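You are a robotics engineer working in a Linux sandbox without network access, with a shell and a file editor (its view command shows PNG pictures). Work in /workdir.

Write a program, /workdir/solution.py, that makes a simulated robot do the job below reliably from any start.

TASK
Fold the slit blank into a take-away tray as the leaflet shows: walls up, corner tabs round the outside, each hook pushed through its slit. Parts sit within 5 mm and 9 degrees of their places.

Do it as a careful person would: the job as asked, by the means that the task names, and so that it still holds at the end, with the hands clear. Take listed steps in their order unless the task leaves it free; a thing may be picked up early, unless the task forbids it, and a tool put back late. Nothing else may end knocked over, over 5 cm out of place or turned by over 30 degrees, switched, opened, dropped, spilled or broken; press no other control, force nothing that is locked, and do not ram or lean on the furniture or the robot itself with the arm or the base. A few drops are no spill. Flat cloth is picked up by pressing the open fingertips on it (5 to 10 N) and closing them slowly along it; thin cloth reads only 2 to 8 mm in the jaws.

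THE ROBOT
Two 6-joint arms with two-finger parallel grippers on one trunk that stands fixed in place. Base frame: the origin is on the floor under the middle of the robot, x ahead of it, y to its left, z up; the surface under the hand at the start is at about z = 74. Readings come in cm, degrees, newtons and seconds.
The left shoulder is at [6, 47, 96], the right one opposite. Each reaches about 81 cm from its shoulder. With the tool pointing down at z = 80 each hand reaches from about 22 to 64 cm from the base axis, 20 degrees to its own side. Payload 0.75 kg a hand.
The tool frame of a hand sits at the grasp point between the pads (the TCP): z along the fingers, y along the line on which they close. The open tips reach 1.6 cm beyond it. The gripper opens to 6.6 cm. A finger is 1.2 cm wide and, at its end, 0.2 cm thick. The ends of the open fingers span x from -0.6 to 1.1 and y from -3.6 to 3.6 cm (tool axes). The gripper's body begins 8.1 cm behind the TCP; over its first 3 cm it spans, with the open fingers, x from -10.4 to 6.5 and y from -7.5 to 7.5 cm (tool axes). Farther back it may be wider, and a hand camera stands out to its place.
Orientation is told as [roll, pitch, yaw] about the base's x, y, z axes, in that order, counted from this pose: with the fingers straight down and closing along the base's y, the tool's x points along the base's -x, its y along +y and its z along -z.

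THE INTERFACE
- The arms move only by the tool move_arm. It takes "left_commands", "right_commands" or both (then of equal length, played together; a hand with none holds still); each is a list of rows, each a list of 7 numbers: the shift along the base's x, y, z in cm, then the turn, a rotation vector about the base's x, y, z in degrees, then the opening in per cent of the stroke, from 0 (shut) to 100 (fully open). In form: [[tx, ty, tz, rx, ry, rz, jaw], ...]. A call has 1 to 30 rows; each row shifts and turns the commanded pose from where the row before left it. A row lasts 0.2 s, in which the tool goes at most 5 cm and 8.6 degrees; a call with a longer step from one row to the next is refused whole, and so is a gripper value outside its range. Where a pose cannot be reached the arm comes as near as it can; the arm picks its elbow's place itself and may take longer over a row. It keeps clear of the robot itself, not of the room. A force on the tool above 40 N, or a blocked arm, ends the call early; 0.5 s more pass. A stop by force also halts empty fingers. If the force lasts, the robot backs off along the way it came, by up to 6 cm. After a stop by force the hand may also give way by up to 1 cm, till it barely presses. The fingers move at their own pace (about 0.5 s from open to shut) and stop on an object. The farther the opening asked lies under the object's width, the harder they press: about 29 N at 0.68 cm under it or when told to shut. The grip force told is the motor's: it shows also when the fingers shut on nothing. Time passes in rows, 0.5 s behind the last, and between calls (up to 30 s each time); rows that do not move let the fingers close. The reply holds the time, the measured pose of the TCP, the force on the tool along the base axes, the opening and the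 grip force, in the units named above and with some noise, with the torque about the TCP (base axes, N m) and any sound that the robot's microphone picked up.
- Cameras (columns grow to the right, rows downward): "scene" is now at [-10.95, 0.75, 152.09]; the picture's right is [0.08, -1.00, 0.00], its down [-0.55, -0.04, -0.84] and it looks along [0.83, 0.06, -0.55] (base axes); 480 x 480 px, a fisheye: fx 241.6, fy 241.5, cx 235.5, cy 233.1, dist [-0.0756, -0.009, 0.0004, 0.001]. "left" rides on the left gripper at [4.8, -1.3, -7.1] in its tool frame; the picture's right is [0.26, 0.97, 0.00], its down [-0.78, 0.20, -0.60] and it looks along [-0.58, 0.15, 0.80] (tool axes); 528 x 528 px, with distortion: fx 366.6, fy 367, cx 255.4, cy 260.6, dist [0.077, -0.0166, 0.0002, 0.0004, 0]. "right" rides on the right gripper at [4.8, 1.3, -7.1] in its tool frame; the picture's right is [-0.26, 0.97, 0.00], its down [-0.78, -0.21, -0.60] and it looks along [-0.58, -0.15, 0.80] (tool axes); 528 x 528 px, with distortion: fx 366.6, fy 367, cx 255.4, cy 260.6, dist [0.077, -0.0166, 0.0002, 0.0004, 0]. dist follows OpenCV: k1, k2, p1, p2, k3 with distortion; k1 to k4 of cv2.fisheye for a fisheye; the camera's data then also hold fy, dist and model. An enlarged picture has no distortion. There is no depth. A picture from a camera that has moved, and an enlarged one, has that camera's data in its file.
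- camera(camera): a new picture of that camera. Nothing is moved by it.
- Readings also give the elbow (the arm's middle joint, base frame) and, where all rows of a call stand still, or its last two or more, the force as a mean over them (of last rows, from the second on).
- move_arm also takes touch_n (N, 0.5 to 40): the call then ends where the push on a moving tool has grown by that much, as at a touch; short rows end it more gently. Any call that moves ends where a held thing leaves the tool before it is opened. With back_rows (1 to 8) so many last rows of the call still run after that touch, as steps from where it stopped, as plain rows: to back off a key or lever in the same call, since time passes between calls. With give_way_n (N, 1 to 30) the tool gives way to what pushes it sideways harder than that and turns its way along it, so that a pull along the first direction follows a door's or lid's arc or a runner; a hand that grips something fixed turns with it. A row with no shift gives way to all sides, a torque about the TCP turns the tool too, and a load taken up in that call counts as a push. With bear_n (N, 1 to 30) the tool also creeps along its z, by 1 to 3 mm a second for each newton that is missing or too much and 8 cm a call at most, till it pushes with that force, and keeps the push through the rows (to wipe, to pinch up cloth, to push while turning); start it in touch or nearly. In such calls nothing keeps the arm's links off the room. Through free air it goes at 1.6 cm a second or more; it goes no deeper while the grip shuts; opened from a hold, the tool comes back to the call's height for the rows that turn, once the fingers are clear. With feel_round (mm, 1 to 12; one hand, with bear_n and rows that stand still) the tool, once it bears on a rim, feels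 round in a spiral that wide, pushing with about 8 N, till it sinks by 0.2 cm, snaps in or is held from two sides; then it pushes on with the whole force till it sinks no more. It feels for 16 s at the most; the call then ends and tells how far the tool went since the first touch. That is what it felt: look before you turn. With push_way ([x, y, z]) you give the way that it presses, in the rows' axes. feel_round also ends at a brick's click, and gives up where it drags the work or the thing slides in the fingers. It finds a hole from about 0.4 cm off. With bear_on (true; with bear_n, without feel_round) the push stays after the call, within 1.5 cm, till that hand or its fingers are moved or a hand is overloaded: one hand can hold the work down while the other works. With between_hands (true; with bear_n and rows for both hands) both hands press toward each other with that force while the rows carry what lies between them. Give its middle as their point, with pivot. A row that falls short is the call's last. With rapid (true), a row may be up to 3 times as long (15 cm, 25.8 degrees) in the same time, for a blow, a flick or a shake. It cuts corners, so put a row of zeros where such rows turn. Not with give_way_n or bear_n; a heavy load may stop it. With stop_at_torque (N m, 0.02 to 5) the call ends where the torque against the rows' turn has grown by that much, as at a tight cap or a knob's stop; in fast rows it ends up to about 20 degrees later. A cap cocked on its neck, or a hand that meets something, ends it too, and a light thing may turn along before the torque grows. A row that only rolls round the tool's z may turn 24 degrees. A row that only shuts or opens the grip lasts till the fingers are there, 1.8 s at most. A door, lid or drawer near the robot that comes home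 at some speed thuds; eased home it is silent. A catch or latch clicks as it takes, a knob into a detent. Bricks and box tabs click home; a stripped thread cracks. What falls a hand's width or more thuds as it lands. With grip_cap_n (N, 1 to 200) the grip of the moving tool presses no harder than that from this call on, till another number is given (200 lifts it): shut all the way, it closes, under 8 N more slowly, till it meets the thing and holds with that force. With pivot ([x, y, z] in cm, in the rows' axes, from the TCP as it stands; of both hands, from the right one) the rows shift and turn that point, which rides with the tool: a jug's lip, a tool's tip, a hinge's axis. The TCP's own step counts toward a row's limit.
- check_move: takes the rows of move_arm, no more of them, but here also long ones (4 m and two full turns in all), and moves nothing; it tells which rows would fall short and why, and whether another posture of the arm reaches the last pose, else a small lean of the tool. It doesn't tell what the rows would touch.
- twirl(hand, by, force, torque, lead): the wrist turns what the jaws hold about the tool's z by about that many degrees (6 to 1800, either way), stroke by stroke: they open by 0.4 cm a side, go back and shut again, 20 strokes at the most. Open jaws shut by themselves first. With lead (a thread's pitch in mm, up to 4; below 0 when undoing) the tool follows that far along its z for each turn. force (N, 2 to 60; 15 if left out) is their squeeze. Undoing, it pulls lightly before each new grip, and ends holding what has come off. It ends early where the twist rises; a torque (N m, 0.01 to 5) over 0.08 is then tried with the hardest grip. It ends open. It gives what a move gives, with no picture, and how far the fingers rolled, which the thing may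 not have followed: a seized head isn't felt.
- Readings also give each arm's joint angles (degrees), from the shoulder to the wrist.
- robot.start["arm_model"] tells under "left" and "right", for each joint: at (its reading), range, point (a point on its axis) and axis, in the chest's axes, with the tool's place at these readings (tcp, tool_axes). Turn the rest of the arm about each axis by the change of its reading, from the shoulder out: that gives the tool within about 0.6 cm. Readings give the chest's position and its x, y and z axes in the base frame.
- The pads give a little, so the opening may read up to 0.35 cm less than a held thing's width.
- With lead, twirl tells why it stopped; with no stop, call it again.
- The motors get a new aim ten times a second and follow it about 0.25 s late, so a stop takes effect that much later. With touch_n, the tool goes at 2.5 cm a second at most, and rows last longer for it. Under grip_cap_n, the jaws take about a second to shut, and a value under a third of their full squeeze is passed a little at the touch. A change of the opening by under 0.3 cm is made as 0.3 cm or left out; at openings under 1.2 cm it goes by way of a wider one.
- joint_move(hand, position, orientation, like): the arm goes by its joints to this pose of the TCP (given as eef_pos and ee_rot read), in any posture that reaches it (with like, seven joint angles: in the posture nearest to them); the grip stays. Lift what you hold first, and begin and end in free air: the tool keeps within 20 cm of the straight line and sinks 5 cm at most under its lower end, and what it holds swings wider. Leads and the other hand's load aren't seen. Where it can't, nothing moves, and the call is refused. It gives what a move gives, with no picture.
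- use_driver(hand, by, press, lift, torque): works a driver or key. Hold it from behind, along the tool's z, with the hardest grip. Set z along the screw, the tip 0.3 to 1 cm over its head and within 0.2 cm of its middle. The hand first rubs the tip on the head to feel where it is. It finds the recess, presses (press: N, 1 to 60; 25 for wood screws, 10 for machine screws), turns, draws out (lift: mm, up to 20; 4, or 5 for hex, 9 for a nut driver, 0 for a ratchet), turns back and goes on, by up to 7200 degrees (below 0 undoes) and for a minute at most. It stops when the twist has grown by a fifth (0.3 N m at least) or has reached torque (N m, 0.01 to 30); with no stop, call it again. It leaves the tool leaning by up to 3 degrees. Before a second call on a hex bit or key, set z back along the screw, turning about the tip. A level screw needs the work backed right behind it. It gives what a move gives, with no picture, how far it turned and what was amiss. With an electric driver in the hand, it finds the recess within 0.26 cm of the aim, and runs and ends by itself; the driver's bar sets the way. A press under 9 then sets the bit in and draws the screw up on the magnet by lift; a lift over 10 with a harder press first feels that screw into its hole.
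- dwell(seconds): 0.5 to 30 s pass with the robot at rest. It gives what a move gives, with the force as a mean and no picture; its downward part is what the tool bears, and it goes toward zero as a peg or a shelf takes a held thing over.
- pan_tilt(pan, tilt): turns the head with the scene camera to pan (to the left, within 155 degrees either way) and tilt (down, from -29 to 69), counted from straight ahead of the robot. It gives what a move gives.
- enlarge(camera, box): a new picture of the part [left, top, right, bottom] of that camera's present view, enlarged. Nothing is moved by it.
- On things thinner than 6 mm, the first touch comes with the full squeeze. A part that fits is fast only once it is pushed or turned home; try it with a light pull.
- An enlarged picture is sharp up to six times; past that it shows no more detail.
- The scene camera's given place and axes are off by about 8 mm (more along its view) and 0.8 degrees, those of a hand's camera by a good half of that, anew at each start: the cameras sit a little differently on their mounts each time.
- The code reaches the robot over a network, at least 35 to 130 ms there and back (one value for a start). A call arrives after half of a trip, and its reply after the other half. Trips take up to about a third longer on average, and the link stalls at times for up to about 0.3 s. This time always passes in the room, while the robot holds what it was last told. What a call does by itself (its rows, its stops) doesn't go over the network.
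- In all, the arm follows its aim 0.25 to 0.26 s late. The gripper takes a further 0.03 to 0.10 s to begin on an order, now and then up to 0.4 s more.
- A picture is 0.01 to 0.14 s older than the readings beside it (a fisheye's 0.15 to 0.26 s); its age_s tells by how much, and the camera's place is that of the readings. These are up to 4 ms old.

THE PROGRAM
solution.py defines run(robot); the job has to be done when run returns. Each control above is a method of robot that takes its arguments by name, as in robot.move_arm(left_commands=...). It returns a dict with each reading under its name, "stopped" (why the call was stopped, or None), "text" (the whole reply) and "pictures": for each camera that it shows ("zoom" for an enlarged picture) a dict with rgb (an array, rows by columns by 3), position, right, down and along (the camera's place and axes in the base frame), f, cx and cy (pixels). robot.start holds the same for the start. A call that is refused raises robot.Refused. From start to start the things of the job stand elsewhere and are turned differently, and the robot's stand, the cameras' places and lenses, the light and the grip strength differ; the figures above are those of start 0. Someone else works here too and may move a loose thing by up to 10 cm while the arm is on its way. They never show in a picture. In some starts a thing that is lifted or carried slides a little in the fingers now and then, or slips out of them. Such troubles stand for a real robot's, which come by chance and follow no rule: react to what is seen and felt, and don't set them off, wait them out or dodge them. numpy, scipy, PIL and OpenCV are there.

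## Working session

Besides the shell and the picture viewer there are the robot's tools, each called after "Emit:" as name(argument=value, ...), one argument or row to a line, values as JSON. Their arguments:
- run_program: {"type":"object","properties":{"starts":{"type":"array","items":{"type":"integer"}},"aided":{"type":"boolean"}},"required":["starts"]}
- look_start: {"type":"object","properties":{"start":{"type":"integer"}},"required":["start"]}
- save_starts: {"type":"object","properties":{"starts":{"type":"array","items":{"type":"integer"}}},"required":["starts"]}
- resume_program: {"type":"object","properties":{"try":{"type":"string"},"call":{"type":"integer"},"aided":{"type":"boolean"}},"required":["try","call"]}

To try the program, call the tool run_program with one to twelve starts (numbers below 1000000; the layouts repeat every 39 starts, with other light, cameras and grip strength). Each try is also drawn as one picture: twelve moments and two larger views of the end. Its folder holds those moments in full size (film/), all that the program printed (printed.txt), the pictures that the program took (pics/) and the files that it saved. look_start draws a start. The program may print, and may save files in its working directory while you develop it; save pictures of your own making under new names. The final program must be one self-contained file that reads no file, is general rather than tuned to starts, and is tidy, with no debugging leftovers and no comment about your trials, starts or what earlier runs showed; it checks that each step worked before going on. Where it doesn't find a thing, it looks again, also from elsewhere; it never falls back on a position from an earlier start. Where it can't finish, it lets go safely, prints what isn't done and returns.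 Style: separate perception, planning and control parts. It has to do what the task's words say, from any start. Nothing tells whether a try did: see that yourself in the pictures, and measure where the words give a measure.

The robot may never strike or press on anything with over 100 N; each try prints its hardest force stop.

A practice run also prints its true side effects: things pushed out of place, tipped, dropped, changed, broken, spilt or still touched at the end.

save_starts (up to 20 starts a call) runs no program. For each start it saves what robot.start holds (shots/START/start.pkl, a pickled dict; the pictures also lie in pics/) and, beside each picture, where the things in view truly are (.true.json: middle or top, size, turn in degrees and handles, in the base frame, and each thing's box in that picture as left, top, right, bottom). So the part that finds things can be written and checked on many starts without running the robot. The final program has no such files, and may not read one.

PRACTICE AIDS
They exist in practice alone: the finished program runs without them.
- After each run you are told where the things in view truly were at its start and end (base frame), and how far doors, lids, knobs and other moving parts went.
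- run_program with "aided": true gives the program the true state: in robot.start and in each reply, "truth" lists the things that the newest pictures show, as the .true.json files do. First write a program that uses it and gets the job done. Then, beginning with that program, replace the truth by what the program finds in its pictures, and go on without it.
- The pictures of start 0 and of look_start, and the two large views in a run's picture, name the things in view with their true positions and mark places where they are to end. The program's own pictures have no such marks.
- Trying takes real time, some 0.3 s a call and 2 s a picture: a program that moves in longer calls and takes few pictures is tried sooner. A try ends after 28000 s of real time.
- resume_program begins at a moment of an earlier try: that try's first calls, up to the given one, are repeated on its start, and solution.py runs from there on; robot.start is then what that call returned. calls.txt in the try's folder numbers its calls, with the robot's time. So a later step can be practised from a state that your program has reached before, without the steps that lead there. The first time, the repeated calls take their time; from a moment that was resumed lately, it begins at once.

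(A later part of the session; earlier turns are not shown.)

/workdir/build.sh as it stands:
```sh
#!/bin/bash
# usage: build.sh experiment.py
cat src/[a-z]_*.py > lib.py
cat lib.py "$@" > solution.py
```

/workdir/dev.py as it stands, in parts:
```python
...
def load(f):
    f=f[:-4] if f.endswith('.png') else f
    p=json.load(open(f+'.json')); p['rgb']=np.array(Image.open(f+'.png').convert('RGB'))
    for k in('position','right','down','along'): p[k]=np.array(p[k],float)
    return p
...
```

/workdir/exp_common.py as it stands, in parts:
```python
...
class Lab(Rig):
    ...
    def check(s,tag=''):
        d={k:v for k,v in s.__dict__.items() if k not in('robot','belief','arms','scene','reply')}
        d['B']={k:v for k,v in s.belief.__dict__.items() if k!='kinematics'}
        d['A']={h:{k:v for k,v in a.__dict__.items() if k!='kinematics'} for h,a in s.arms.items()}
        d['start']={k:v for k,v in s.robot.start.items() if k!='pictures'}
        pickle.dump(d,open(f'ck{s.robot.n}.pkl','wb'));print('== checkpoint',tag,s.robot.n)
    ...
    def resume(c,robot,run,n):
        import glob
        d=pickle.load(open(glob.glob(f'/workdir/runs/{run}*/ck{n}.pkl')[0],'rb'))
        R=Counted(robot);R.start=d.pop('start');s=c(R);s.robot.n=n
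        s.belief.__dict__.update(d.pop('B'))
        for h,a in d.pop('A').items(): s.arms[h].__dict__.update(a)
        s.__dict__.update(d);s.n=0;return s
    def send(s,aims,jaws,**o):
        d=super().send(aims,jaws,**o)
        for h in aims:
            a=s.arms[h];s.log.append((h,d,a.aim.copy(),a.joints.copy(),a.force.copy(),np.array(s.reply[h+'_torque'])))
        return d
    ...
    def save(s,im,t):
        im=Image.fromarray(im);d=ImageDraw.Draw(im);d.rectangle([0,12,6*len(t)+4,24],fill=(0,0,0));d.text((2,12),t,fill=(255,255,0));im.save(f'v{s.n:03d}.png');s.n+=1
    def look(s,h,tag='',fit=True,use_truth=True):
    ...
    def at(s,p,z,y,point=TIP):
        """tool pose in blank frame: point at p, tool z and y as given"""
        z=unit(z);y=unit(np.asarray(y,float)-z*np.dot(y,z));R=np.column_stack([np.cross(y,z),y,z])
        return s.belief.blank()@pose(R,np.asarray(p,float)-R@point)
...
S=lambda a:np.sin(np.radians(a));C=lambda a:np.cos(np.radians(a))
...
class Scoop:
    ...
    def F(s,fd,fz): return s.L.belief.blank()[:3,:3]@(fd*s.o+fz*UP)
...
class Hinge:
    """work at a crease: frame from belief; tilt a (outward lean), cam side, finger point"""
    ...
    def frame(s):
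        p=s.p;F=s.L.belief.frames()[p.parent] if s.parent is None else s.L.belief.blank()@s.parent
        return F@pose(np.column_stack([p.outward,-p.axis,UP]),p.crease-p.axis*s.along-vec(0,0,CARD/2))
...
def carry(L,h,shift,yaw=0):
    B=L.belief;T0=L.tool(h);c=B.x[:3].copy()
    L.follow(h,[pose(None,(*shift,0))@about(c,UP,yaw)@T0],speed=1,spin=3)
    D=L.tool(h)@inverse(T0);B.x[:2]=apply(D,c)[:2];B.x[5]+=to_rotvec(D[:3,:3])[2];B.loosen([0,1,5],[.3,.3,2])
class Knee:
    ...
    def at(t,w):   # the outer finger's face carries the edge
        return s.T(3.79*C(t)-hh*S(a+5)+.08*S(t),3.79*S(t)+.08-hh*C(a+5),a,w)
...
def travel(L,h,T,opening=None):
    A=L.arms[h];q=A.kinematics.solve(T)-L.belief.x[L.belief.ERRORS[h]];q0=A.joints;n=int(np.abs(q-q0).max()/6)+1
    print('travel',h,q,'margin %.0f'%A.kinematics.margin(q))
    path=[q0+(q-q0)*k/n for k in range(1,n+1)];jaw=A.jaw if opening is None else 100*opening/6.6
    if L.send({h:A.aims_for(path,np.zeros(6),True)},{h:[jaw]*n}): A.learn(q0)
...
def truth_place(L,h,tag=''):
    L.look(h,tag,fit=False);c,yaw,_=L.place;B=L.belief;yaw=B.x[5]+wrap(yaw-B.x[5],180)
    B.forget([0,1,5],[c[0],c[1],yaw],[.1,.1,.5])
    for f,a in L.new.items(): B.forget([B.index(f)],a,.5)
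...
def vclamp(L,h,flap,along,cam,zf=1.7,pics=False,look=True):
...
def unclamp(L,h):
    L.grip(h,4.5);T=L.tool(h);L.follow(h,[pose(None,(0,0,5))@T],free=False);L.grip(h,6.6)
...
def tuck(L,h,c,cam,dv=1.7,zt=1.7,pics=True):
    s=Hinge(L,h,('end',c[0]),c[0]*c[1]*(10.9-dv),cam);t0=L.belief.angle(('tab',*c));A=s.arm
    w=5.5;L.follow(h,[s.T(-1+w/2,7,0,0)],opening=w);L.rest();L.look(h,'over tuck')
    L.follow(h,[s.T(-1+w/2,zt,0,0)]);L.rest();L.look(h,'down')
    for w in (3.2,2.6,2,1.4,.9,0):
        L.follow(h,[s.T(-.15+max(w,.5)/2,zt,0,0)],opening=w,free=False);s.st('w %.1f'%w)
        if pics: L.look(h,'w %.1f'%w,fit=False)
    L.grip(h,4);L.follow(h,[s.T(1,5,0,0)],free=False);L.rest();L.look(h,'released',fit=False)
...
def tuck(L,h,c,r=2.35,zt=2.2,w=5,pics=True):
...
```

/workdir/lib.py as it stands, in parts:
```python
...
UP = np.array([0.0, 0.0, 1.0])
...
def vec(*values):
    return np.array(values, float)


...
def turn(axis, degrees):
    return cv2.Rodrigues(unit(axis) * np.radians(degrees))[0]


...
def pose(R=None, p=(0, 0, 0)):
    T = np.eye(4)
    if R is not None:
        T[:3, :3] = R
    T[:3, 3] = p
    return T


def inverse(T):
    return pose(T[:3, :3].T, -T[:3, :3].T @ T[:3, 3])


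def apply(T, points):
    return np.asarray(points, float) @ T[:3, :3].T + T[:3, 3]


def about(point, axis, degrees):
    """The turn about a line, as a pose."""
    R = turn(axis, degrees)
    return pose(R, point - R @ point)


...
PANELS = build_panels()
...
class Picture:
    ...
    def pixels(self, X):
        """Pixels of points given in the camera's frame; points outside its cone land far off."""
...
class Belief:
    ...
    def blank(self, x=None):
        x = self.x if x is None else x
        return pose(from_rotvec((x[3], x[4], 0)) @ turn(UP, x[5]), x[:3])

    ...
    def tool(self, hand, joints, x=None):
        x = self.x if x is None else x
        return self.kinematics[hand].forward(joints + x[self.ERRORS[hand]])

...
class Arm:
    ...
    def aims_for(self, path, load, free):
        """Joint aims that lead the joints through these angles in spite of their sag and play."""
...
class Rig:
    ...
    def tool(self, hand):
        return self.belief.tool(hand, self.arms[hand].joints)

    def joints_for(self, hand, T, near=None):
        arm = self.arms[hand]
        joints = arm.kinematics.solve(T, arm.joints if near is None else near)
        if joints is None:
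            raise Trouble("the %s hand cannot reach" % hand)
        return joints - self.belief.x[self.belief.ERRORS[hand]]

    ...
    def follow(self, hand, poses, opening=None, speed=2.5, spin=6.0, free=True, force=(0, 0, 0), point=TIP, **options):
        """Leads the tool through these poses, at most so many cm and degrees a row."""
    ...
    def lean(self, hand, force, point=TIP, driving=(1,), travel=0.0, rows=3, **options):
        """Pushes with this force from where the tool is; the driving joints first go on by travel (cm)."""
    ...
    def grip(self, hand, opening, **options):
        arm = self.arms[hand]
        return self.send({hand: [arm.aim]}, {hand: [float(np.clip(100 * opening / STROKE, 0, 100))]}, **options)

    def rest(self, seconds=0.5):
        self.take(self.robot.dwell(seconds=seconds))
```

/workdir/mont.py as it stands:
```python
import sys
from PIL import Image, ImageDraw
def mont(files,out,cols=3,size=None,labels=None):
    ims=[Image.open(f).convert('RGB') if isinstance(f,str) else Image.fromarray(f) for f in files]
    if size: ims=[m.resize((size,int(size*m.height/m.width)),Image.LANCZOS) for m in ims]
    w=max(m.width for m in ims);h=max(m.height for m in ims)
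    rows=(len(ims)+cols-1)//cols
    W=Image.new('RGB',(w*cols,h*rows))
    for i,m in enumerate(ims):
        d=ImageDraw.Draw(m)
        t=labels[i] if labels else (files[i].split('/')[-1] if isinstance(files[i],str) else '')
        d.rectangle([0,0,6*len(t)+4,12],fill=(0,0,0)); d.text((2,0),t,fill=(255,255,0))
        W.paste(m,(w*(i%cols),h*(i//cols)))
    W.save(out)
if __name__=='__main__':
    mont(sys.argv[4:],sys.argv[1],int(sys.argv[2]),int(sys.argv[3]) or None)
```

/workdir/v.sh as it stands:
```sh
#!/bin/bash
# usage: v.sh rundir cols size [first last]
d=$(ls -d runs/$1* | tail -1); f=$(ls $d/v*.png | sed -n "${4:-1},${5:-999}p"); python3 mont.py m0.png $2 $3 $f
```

Emit:
resume_program(
  try="052_start2",
  call=260,
  aided=true,
)

```text
start 2: the program ran to its end; ended at 381 s after 28 calls; force stops 0; side effects: none; picture: runs/053_start2/film.png
truly, at the start (base frame, cm): slit tray blank middle [35.3, 4.4, 74.1], turned -80.0 degrees; slit tray blank right end wall middle [38.3, -12.2, 74.1], turned to 0.0 degrees (shut 90.0, open 0.0); slit tray blank front right corner tab middle [25.5, -14.4, 74.1], turned to 0.0 degrees (shut 90.0, open 0.0); slit tray blank left end wall middle [32.4, 21.1, 74.1], turned to 0.0 degrees (shut 90.0, open 0.0); slit tray blank front side wall middle [22.8, 2.2, 74.1], turned to 0.0 degrees (shut 90.0, open 0.0); slit tray blank back left corner tab middle [45.1, 23.3, 74.1], turned to 0.0 degrees (shut 90.0, open 0.0); slit tray blank back right corner tab middle [51.0, -9.9, 74.1], turned to 0.0 degrees (shut 90.0, open 0.0); slit tray blank back left hook middle [44.7, 25.4, 74.1], turned to 0.0 degrees (shut 90.0, open 0.0); slit tray blank back right hook middle [51.4, -12.0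, 74.1], turned to 0.0 degrees (shut 90.0, open 0.0); slit tray blank back side wall middle [47.9, 6.7, 74.1], turned to 0.0 degrees (shut 90.0, open 0.0); tray leaflet middle [72.1, -5.3, 87.3], turned -78.0 degrees
truly, at the end (base frame, cm): slit tray blank middle [41.9, -0.9, 74.1], turned -90.0 degrees; slit tray blank front right corner tab middle [32.5, -16.3, 76.2], turned to 89.1 degrees (shut 90.0, open 0.0); slit tray blank front right hook middle [34.3, -15.8, 76.3], turned to 81.5 degrees (shut 90.0, open 0.0); slit tray blank front side wall middle [30.9, -1.0, 76.0], turned to 87.5 degrees (shut 90.0, open 0.0); slit tray blank right end wall middle [42.0, -16.0, 76.0], turned to 89.2 degrees (shut 90.0, open 0.0); slit tray blank back side wall middle [54.7, -0.8, 74.1], turned to 1.2 degrees (shut 90.0, open 0.0); tray leaflet middle [72.1, -5.3, 87.3], turned -78.0 degrees
truly, parts that move: slit tray blank right end wall turns from 90 (shut) to 0 (open) degrees: 0 at the start, 0 to 89.8 on the way, 89.2 at the end; slit tray blank front right corner tab turns from 90 (shut) to 0 (open) degrees: 0 at the start, 0 to 89.1 on the way, 89.1 at the end; slit tray blank left end wall turns from 90 (shut) to 0 (open) degrees: 0 at the start, 0 to 0 on the way, 0 at the end; slit tray blank front side wall turns from 90 (shut) to 0 (open) degrees: 0 at the start, 0 to 88 on the way, 87.5 at the end; slit tray blank back left corner tab turns from 90 (shut) to 0 (open) degrees: 0 at the start, 0 to 0 on the way, 0 at the end; slit tray blank back right corner tab turns from 90 (shut) to 0 (open) degrees: 0 at the start, 0 to 0 on the way, 0 at the end; slit tray blank back left hook turns from 90 (shut) to 0 (open) degrees: 0 at the start, 0 to 0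 on the way, 0 at the end; slit tray blank back right hook turns from 90 (shut) to 0 (open) degrees: 0 at the start, 0 to 0 on the way, 0 at the end
travel right [ 51.01  22.7  108.18  -0.11  48.58 -96.48] margin 47
over right 57 0.76 corr [-0.08 -0.06 -0.16  0.27  0.34  0.63] tip [ 15.1  -10.19   6.08] S-=87 T+-=25 H+-=94 E+=90 S+=1 ([41.7, -1.0, 74.1], -90.0, 0)
ready right 48 0.84 corr [-0.11  0.08  0.03  0.12 -0.55  0.09] tip [ 15.   -10.11   2.4 ] T+-=25 H+-=94 S-=87 E+=90 S+=1 ([41.7, -1.0, 74.1], -90.0, 0)
    to 65 [-1.57  1.7   2.12] w 5.00 [ 8.01 -6.22  1.7 ] 0.3
to 65 T+-=64 H+-=94 S-=87 E+=90 S+=1 ([41.7, -1.0, 74.1], -90.0, 0)
    to 75 [-1.84  1.71  2.06] w 5.00 [ 5.43 -4.78  2.9 ] 0.5
to 75 T+-=73 H+-=94 S-=87 E+=90 S+=1 ([41.7, -1.0, 74.1], -90.0, 0)
    to 82 [-2.17  1.79  2.26] w 5.00 [-0.86  2.61 -6.8 ] 0.4
to 82 T+-=84 H+-=90 S-=87 E+=90 S+=1 ([41.7, -1.0, 74.1], -90.0, 0)
    to 90 [-2.21  1.59  2.07] w 5.00 [ 8.61 -5.73  1.7 ] 0.4
to 90 T+-=85 H+-=89 S-=87 E+=90 S+=1 ([41.7, -1.0, 74.1], -90.0, 0)
SOUND 17 heard: click
SOUND 277 heard: click
    pinched [-0.16  1.68  2.19] w 0.36 [-8.2   6.82 -0.5 ] 25.6
pinched T+-=89 H+-=82 S-=88 E+=89 S+=1 ([41.9, -0.9, 74.1], -90.0, 0)
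released S-=88 T+-=89 H+-=82 E+=89 S+=1 ([41.9, -0.9, 74.1], -90.0, 0)
== checkpoint tucked 282
free T+-=89 H+-=82 S-=88 E+=89 S+=1 ([41.9, -0.9, 74.1], -90.0, 0)
later T+-=89 H+-=82 S-=88 E+=89 S+=1 ([41.9, -0.9, 74.1], -90.0, 0)
```

```bash
cd /workdir && ./v.sh "" 4 400
```

```text
(no output)
```

View /workdir/m0.png

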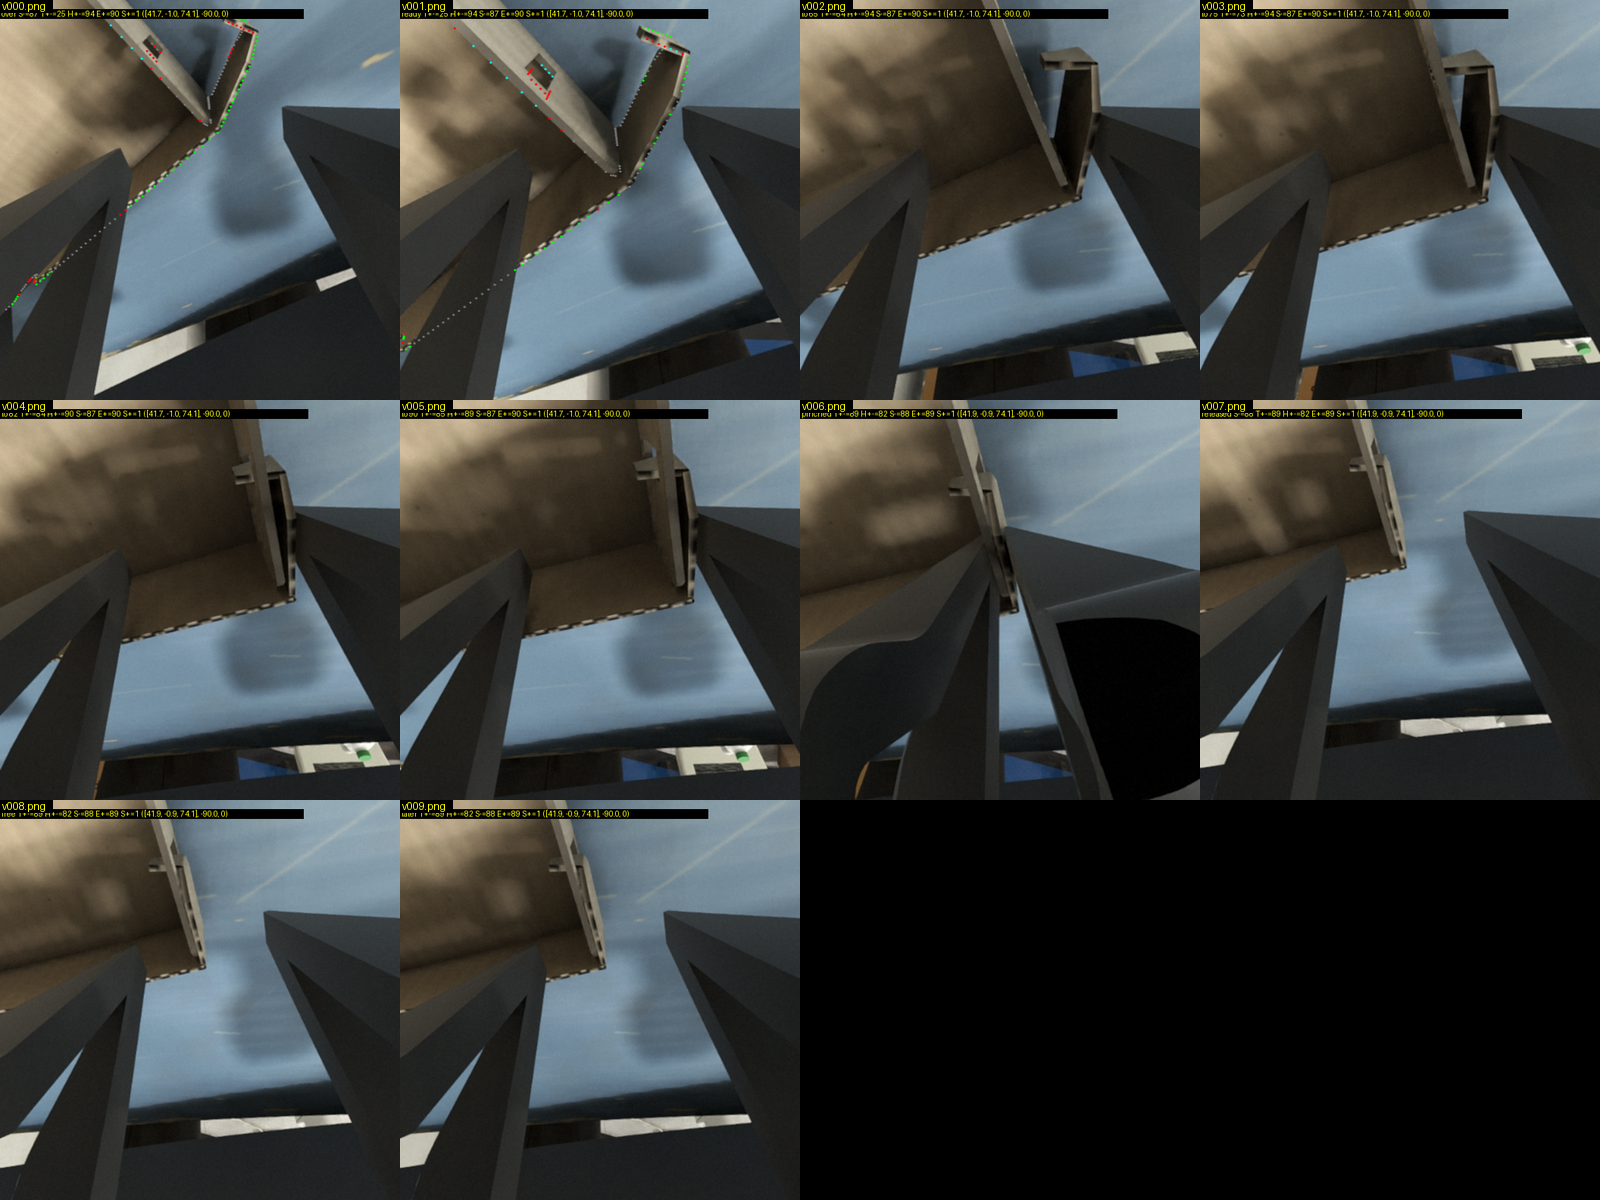

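```bash
cd /workdir && cat >> exp_common.py <<'EOF'
def tiltwall(L,h,flap,deg):
    p=PANELS[flap];B=L.belief.blank();c=apply(B,p.crease);ax=B[:3,:3]@p.axis;T=L.tool(h);L.arms[h].goal=L.arms[h].joints.copy()
    L.follow(h,[about(c,ax,t)@T for t in np.linspace(0,deg,int(abs(deg)/4)+2)[1:]],free=False)
EOF
cat > e19.py <<'EOF'
def run(robot):
    L=Lab.resume(robot,'052',260)
    L.follow('right',[pose(None,(0,0,3))@L.tool('right')])
    tiltwall(L,'left',('side',-1),4);truth_place(L,'right','tilted')
    tuck(L,'right',(1,-1));L.check('tucked')
    unclamp(L,'left');L.look('right','free',fit=False);L.check('free')
EOF
./build.sh exp_common.py e19.py
```

```text
(no output)
```

Emit:
resume_program(
  try="052_start2",
  call=260,
  aided=true,
)

```text
start 2: the program ran to its end; ended at 370 s after 28 calls; force stops 0; side effects: none; picture: runs/054_start2/film.png
truly, at the start (base frame, cm): slit tray blank middle [35.3, 4.4, 74.1], turned -80.0 degrees; slit tray blank right end wall middle [38.3, -12.2, 74.1], turned to 0.0 degrees (shut 90.0, open 0.0); slit tray blank front right corner tab middle [25.5, -14.4, 74.1], turned to 0.0 degrees (shut 90.0, open 0.0); slit tray blank left end wall middle [32.4, 21.1, 74.1], turned to 0.0 degrees (shut 90.0, open 0.0); slit tray blank front side wall middle [22.8, 2.2, 74.1], turned to 0.0 degrees (shut 90.0, open 0.0); slit tray blank back left corner tab middle [45.1, 23.3, 74.1], turned to 0.0 degrees (shut 90.0, open 0.0); slit tray blank back right corner tab middle [51.0, -9.9, 74.1], turned to 0.0 degrees (shut 90.0, open 0.0); slit tray blank back left hook middle [44.7, 25.4, 74.1], turned to 0.0 degrees (shut 90.0, open 0.0); slit tray blank back right hook middle [51.4, -12.0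, 74.1], turned to 0.0 degrees (shut 90.0, open 0.0); slit tray blank back side wall middle [47.9, 6.7, 74.1], turned to 0.0 degrees (shut 90.0, open 0.0); tray leaflet middle [72.1, -5.3, 87.3], turned -78.0 degrees
truly, at the end (base frame, cm): slit tray blank middle [41.8, -1.5, 74.1], turned -91.0 degrees; slit tray blank front right corner tab middle [32.2, -16.7, 76.2], turned to 90.3 degrees (shut 90.0, open 0.0); slit tray blank front right hook middle [33.9, -16.2, 76.2], turned to 93.5 degrees (shut 90.0, open 0.0); slit tray blank front side wall middle [30.9, -1.4, 76.0], turned to 89.2 degrees (shut 90.0, open 0.0); slit tray blank right end wall middle [41.6, -16.5, 76.0], turned to 89.5 degrees (shut 90.0, open 0.0); slit tray blank left end wall middle [42.0, 13.4, 76.0], turned to 94.6 degrees (shut 90.0, open 0.0); slit tray blank back side wall middle [54.6, -1.6, 74.1], turned to 1.2 degrees (shut 90.0, open 0.0); tray leaflet middle [72.1, -5.3, 87.3], turned -78.0 degrees
truly, parts that move: slit tray blank right end wall turns from 90 (shut) to 0 (open) degrees: 0 at the start, 0 to 89.8 on the way, 89.5 at the end; slit tray blank front right corner tab turns from 90 (shut) to 0 (open) degrees: 0 at the start, 0 to 90.3 on the way, 90.3 at the end; slit tray blank left end wall turns from 90 (shut) to 0 (open) degrees: 0 at the start, 0 to 94.6 on the way, 94.6 at the end; slit tray blank front side wall turns from 90 (shut) to 0 (open) degrees: 0 at the start, 0 to 89.3 on the way, 89.2 at the end; slit tray blank back left corner tab turns from 90 (shut) to 0 (open) degrees: 0 at the start, 0 to 0 on the way, 0 at the end; slit tray blank back right corner tab turns from 90 (shut) to 0 (open) degrees: 0 at the start, 0 to 0 on the way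, 0 at the end; slit tray blank back left hook turns from 90 (shut) to 0 (open) degrees: 0 at the start, 0 to 0 on the way, 0 at the end; slit tray blank back right hook turns from 90 (shut) to 0 (open) degrees: 0 at the start, 0 to 0 on the way, 0 at the end
tilted H+-=94 S-=88 T+-=25 E+=90 S+=1 ([42.1, -1.4, 74.8], -89.0, 2)
travel right [ 50.46  22.2  109.06  -0.11  48.2  -97.14] margin 48
over right 61 0.66 corr [ 0.19 -0.26 -0.22  1.78  0.56  0.49] tip [15.27 -9.98  5.98] S-=89 T+-=25 H+-=94 E+=90 S+=1 ([41.7, -1.5, 74.4], -91.0, 1)
ready right 32 0.74 corr [-0.07  0.19 -0.03 -0.39 -0.51  0.15] tip [ 14.92 -10.     2.28] T+-=25 H+-=94 S-=89 E+=90 S+=1 ([41.7, -1.5, 74.4], -91.0, 1)
    to 65 [-1.48  1.84  2.11] w 5.00 [ 8.01 -6.11  3.  ] 0.4
to 65 T+-=49 H+-=94 S-=89 E+=90 S+=1 ([42.0, -1.2, 74.4], -90.0, 1)
    to 75 [-1.76  1.85  2.07] w 5.00 [ 6.05 -3.79  1.3 ] 0.6
to 75 T+-=59 H+-=94 S-=89 E+=90 S+=1 ([42.0, -1.2, 74.4], -90.0, 1)
    to 82 [-1.98  1.92  2.16] w 5.00 [ 0.42  1.59 -5.6 ] 0.4
to 82 T+-=70 H+-=94 S-=89 E+=90 S+=1 ([42.0, -1.2, 74.4], -90.0, 1)
    to 90 [-2.    1.97  2.14] w 4.99 [ 4.18 -1.36  2.9 ] 0.2
to 90 T+-=77 H+-=94 S-=89 E+=90 S+=1 ([41.9, -1.3, 74.4], -90.0, 1)
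SOUND 19 heard: click
SOUND 279 heard: click
    pinched [-0.14  1.72  2.26] w 0.34 [-7.7   7.11  0.4 ] 26.0
pinched T+-=90 H+-=94 S-=89 E+=90 S+=1 ([41.8, -1.5, 74.4], -91.0, 1)
released T+-=90 S-=89 H+-=94 E+=90 S+=1 ([41.8, -1.5, 74.4], -91.0, 1)
== checkpoint tucked 284
free T+-=90 H+-=94 S-=89 E+=90 S+=1 ([41.8, -1.5, 74.1], -91.0, 0)
== checkpoint free 288
```

```bash
cd /workdir && python3 -c "
from PIL import Image
import glob
L=[('053',1,(110,30,250,170)),('053',4,(270,20,410,160)),('053',7,(160,20,300,160)),('054',6,(250,20,390,160)),('054',7,(150,50,290,190)),('054',8,(150,20,290,160))]
W=Image.new('RGB',(1500,1000))
for i,(r,k,b) in enumerate(L):
    im=Image.open(glob.glob(f'runs/{r}*/v{k:03d}.png')[0]).crop(b).resize((500,500),Image.BICUBIC);W.paste(im,(i%3*500,i//3*500))
W.save('m0.png')"
```

```text
(no output)
```

View /workdir/m0.png

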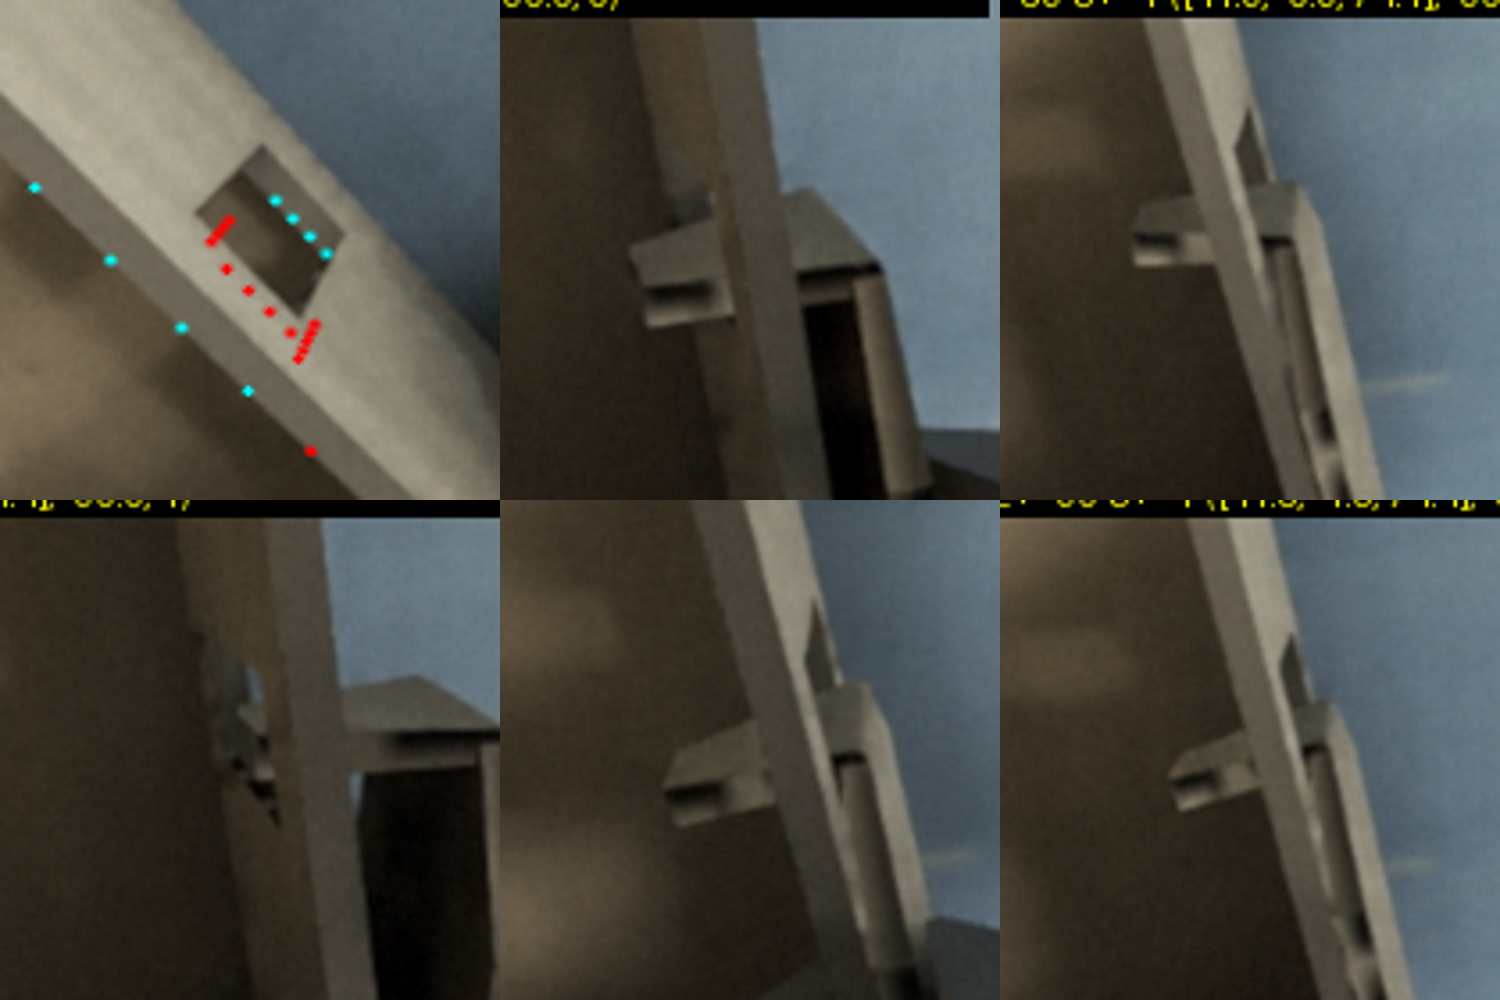

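```bash
cd /workdir && cat top.py | head -40; cat > lay.py <<'EOF'
from lib import *
import pickle,json
from PIL import Image,ImageDraw
ims=[]
for k in range(39):
    st=pickle.load(open(f'shots/{k}/start.pkl','rb'));p=Picture(st['pictures']['scene'])
    T={t['name']:t for t in json.load(open(f'shots/{k}/pics/000_scene.true.json'))['things']}
    s=1.6;X,Y=np.meshgrid(90-np.arange(144)/s,60-np.arange(192)/s,indexing='ij')
    uv=p.pixels(apply(inverse(p.pose),np.c_[X.ravel(),Y.ravel(),np.full(X.size,74.)])).reshape(*X.shape,2).astype(np.float32)
    im=Image.fromarray(cv2.remap(p.rgb,uv[...,0],uv[...,1],cv2.INTER_LINEAR));d=ImageDraw.Draw(im)
    px=lambda q:((60-q[1])*s,(90-q[0])*s)
    for n,sz,col in(('tray leaflet',(42,19.3),'red'),('slit tray blank',(39,29.4),'yellow')):
        t=T[n];R=turn(UP,t['yaw'])[:2,:2];d.polygon([px(np.array(t['centre'][:2])+R@vec(a*sz[0]/2,b*sz[1]/2)) for a,b in((1,1),(1,-1),(-1,-1),(-1,1))],outline=col)
    d.line([px((18,60)),px((18,-60))],fill='white');d.line([px((50,20)),px((50,-20))],fill='lime');d.text((2,2),str(k),fill='yellow');ims.append(im)
W=Image.new('RGB',(192*8,144*5))
for i,m in enumerate(ims): W.paste(m,(i%8*192,i//8*144))
W.save('m0.png')
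EOF
python3 lay.py
```

```text
from lib import *
import pickle,json,sys
from PIL import Image
tiles=[]
for n in range(39):
    st=pickle.load(open(f'shots/{n}/start.pkl','rb'));p=Picture(st['pictures']['scene'])
    k=2.0;ys=np.arange(50,-50,-1/k);xs=np.arange(85,0,-1/k)
    X,Y=np.meshgrid(xs,ys,indexing='ij');P=np.c_[X.ravel(),Y.ravel(),np.full(X.size,74)]
    uv=p.pixels(apply(inverse(p.pose),P)).reshape(*X.shape,2).astype(np.float32)
    im=cv2.remap(p.rgb,uv[...,0],uv[...,1],cv2.INTER_LINEAR)
    im=(255*(im/255.)**.7).astype(np.uint8).copy()
    px=lambda q:(int((50-q[1])*k),int((85-q[0])*k))
    for t in json.load(open(f'shots/{n}/pics/000_scene.true.json'))['things']:
        if t['name'] in('slit tray blank','tray leaflet'):
            a,b=(19.6,14.7) if 'blank' in t['name'] else (t['size'][0]/2,t['size'][1]/2)
            R=turn(UP,t['yaw']);c=[px(R@vec(a*i,b*j,0)+t['centre']) for i,j in((1,1),(1,-1),(-1,-1),(-1,1))]
            cv2.polylines(im,[np.array(c)],True,(255,0,0) if 'blank' in t['name'] else (255,255,0),1)
    cv2.line(im,px((24,50)),px((24,-50)),(0,255,0));cv2.putText(im,str(n),(3,14),0,.5,(255,0,255),2)
    tiles.append(im)
tiles.append(tiles[0]*0)
Image.fromarray(np.vstack([np.hstack(tiles[i*8:i*8+8]) for i in range(5)])).save('m0.png')Traceback (most recent call last):
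  File "/workdir/lay.py", line 13, in <module>
    t=T[n];R=turn(UP,t['yaw'])[:2,:2];d.polygon([px(np.array(t['centre'][:2])+R@vec(a*sz[0]/2,b*sz[1]/2)) for a,b in((1,1),(1,-1),(-1,-1),(-1,1))],outline=col)
      ~^^^
KeyError: 'tray leaflet'
```

View /workdir/m0.png

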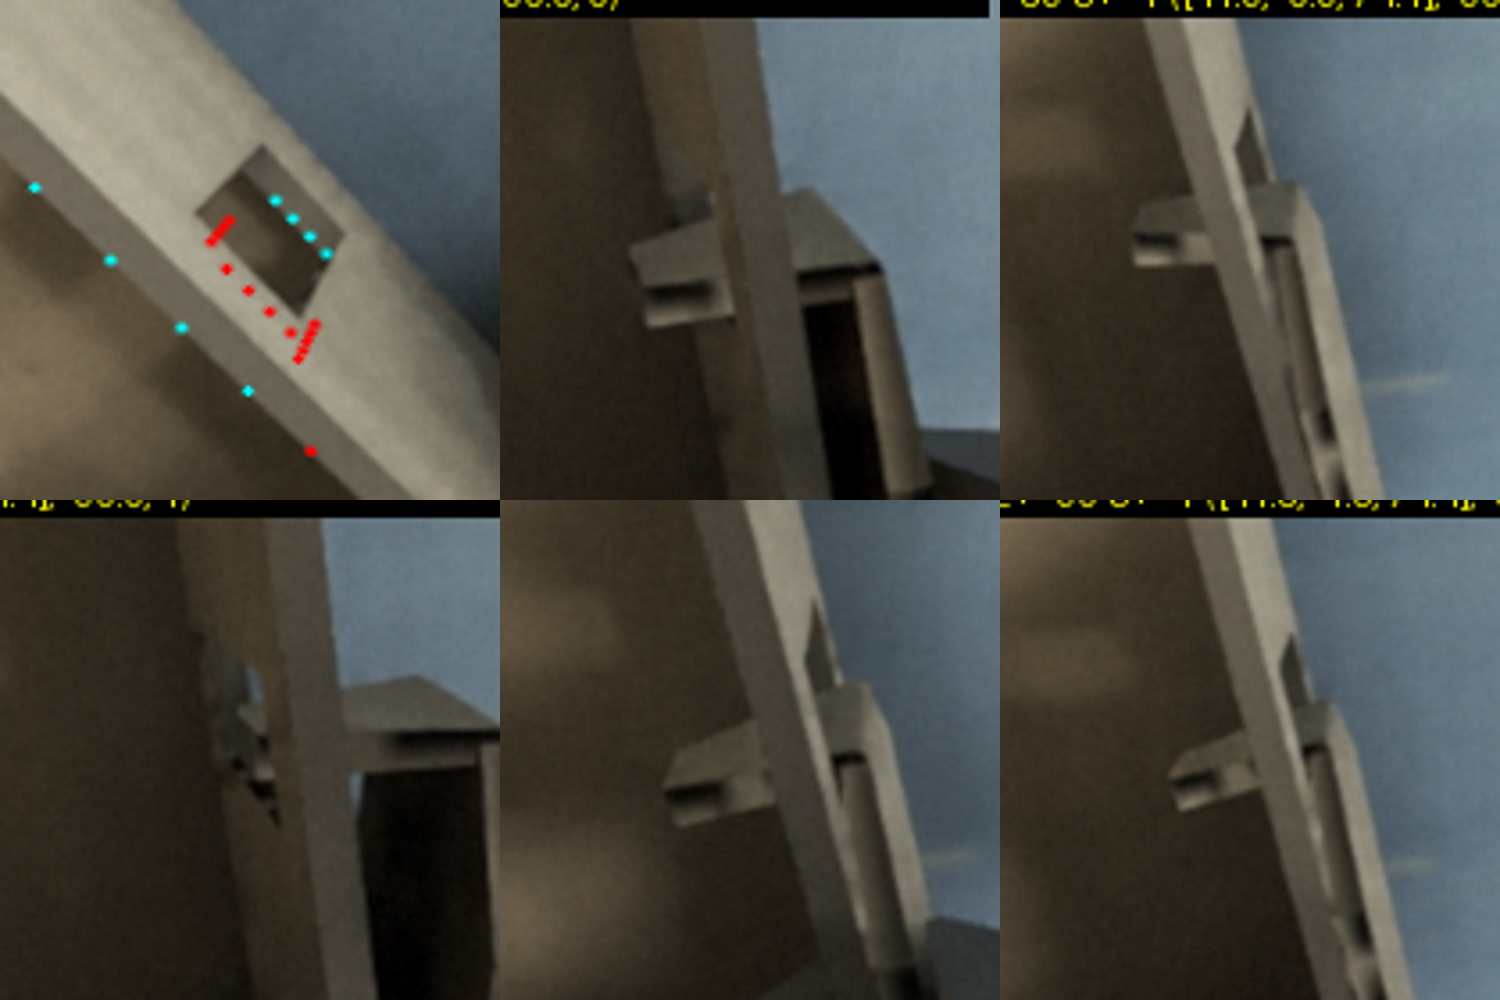

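```bash
cd /workdir && rm lay.py && python3 top.py && python3 - <<'EOF'
import json,numpy as np
for n in range(39):
    T={}
    for c in('scene','left','right'):
        T.update({t['name']:t for t in json.load(open(f'shots/{n}/pics/000_{c}.true.json'))['things']})
    b=T.get('slit tray blank');l=T.get('tray leaflet');s=''
    if l:
        a=np.radians(l['yaw']);u=np.array([np.cos(a),np.sin(a)]);v=np.array([-u[1],u[0]]);v*=np.sign(v[0]);c=np.array(l['centre'][:2])-9.65*v
        s=f"{np.round(c-21*u)} {np.round(c+21*u)}"
    print(n,b and (b['centre'][:2],b['yaw']),s,[k for k in T if 'tray' not in k])
EOF
```

```text
0 ([37.1, 12.6], -69.0) [52. 33.] [63. -8.] []
1 ([29.6, -2.6], -107.0) [51.  2.] [ 52. -40.] []
2 ([35.3, 4.4], -80.0) [58. 13.] [ 67. -28.] []
3 ([31.4, 0.0], -108.0) [56.  1.] [ 41. -38.] []
4 ([30.4, 0.1], -70.0)  []
5 ([28.1, 0.3], -79.0) [49. 29.] [ 49. -13.] []
6 ([34.8, 9.0], -94.0) [56. 17.] [ 69. -23.] []
7 ([37.9, -16.8], -122.0) [70.  1.] [ 47. -34.] []
8 ([42.9, 13.3], -101.0)  []
9 ([35.9, 8.7], -111.0) [60. 41.] [55. -1.] []
10 ([37.5, -2.6], 88.0) [56. 20.] [ 59. -22.] []
11 ([38.3, -2.1], -88.0) [64.  9.] [ 50. -30.] []
12 ([32.7, 5.7], -92.0)  []
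13 ([46.5, 6.8], -91.0)  []
14 ([28.9, 12.9], -95.0) [61. 47.] [49.  7.] []
15 ([31.5, 3.5], -94.0) [49. 11.] [ 51. -31.] []
16 ([35.8, 10.2], -62.0) [54. 42.] [62.  0.] []
17 ([35.0, -1.8], -116.0) [53.  2.] [ 45. -40.] []
18 ([37.3, 1.6], -82.0) [54. 15.] [ 59. -27.] []
19 ([40.6, 6.5], -106.0)  []
20 ([26.9, 10.9], -71.0) [57. 40.] [56. -2.] []
21 ([31.2, 15.1], -70.0) [51. 31.] [ 58. -10.] []
22 ([41.5, 1.9], -114.0) [69. 20.] [ 53. -19.] []
23 ([34.4, 6.0], -105.0) [53. 16.] [ 66. -24.] []
24 ([45.3, 0.8], -90.0)  []
25 ([38.0, -2.4], -79.0) [61. 16.] [ 57. -26.] []
26 ([29.4, 20.6], -83.0) [45. 42.] [52.  1.] []
27 ([39.6, 4.8], -121.0) [59.  7.] [ 65. -34.] []
28 ([36.2, -20.8], -110.0) [ 74. -15.] [ 43. -44.] []
29 ([29.7, -4.5], -121.0) [72. 22.] [ 51. -15.] []
30 ([39.8, -0.1], -101.0) [63. 27.] [ 63. -15.] []
31 ([34.7, 5.6], -84.0) [49. 22.] [ 58. -19.] []
32 ([34.2, 7.1], -99.0) [59. 25.] [ 54. -16.] []
33 ([35.4, 0.9], -87.0)  []
34 ([39.9, 11.9], -76.0) [62. 49.] [58.  7.] []
35 ([41.0, 9.5], -109.0) [67. 33.] [61. -9.] []
36 ([28.7, 4.1], -81.0) [51. 26.] [ 65. -14.] []
37 ([37.6, -0.1], -117.0) [75. 22.] [ 55. -14.] []
38 ([42.7, 8.9], -99.0)  []
```

View /workdir/m0.png

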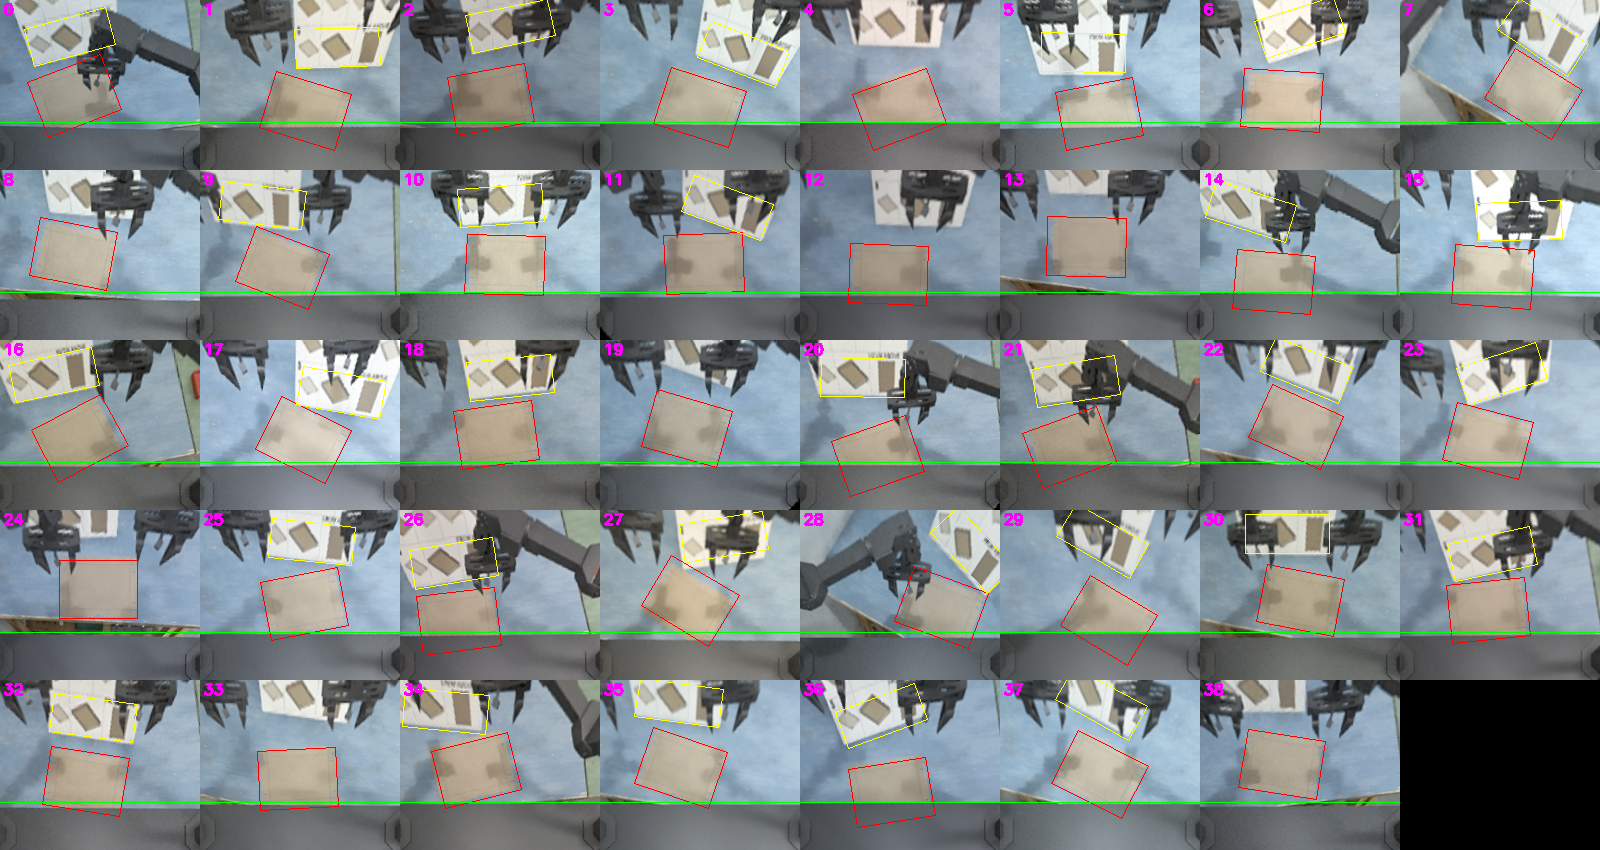

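```bash
cd /workdir && cat >> exp_common.py <<'EOF'
def tiltpinch(L,hc,h,k,along,cam,beta=42,zt=1.2,pics=True,low=None):
    B=L.belief;flap=('side',k);p=PANELS[flap];T=B.blank();ax=T[:3,:3]@p.axis;A=L.arms[h]
    low=apply(T,(0,-k*(low or 10.9),0));T0=L.tool(hc);L.arms[hc].goal=L.arms[hc].joints.copy()
    L.follow(hc,[about(low,ax,t)@T0 for t in np.linspace(0,beta,15)[1:]],free=False);st(L,hc,'tilted')
    D=L.tool(hc)@inverse(T0);s=Hinge(L,h,flap,along,cam);F0=s.frame();F=pose(F0[:3,:3],apply(D,F0[:3,3]));s.frame=lambda:F
    zE=lambda t:3.79*S(t)+.08
    def state(t):
        inner=(zt-.08)/np.tan(np.radians(t))-.08/S(t);outer=3.79*C(t)+.08*S(t)-.094*(zE(t)-zt)
        return (inner+outer)/2,outer-inner
    d,w=state(beta);travel(L,h,s.T(d,7,0,0),opening=6.6);L.rest();L.look(h,'over',fit=False)
    L.follow(h,[s.T(d,zt+.4,0,0)]);L.follow(h,[s.T(d,zt,0,0)]);s.st('beside');L.rest();L.look(h,'beside',fit=False)
    path=[];q=None;jaws=[]
    for t in np.linspace(beta,86,8):
        d,w=state(t);q=L.joints_for(h,s.T(d,zt,0,0),q);path.append(q);jaws.append(100*w/6.6 if w>.5 else 0)
    aims=A.aims_for(path,np.zeros(6),False)
    for i,j in ((0,1),(1,8)):
        L.send({h:aims[i:j]},{h:jaws[i:j]});s.st('closing');L.look(h,'closing',fit=False)
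    print(L.reply['text'])
    L.grip(hc,2.5);L.follow(hc,[L.tool(hc)@pose(None,(0,0,-4))],free=False);L.look(hc,'let go',fit=False)
    L.follow(hc,[pose(None,(0,0,16))@T0],opening=6.6)
    P=L.tool(h);c=F[:3,3]
    L.follow(h,[pose(None,apply(about(low,ax,-t),c)-c)@P for t in np.linspace(0,beta,15)[1:]],free=False,force=vec(0,0,-2));s.frame=lambda:F0;s.st('lowered');L.look(hc,'lowered',fit=False)
    L.lean(h,vec(0,0,-4),travel=.3);s.st('pressed');truth_place(L,hc,'pressed')
EOF
cat > e19.py <<'EOF'
def run(robot):
    L=Lab.resume(robot,'054',288)
    truth_place(L,'right');L.follow('right',[pose(None,(0,0,5))@L.tool('right')]);L.follow('left',[pose(None,(0,15,22))@L.tool('left')])
    travel(L,'right',L.at((15,3,8),-UP,(-1,0,0)))
    vclamp(L,'right',('end',1),3,-1)
    carry(L,'right',(-8,1.5));truth_place(L,'right','carried');L.check('carried')
    tiltpinch(L,'right','left',1,7,1);L.check('side up')
EOF
./build.sh exp_common.py e19.py
```

```text
(no output)
```

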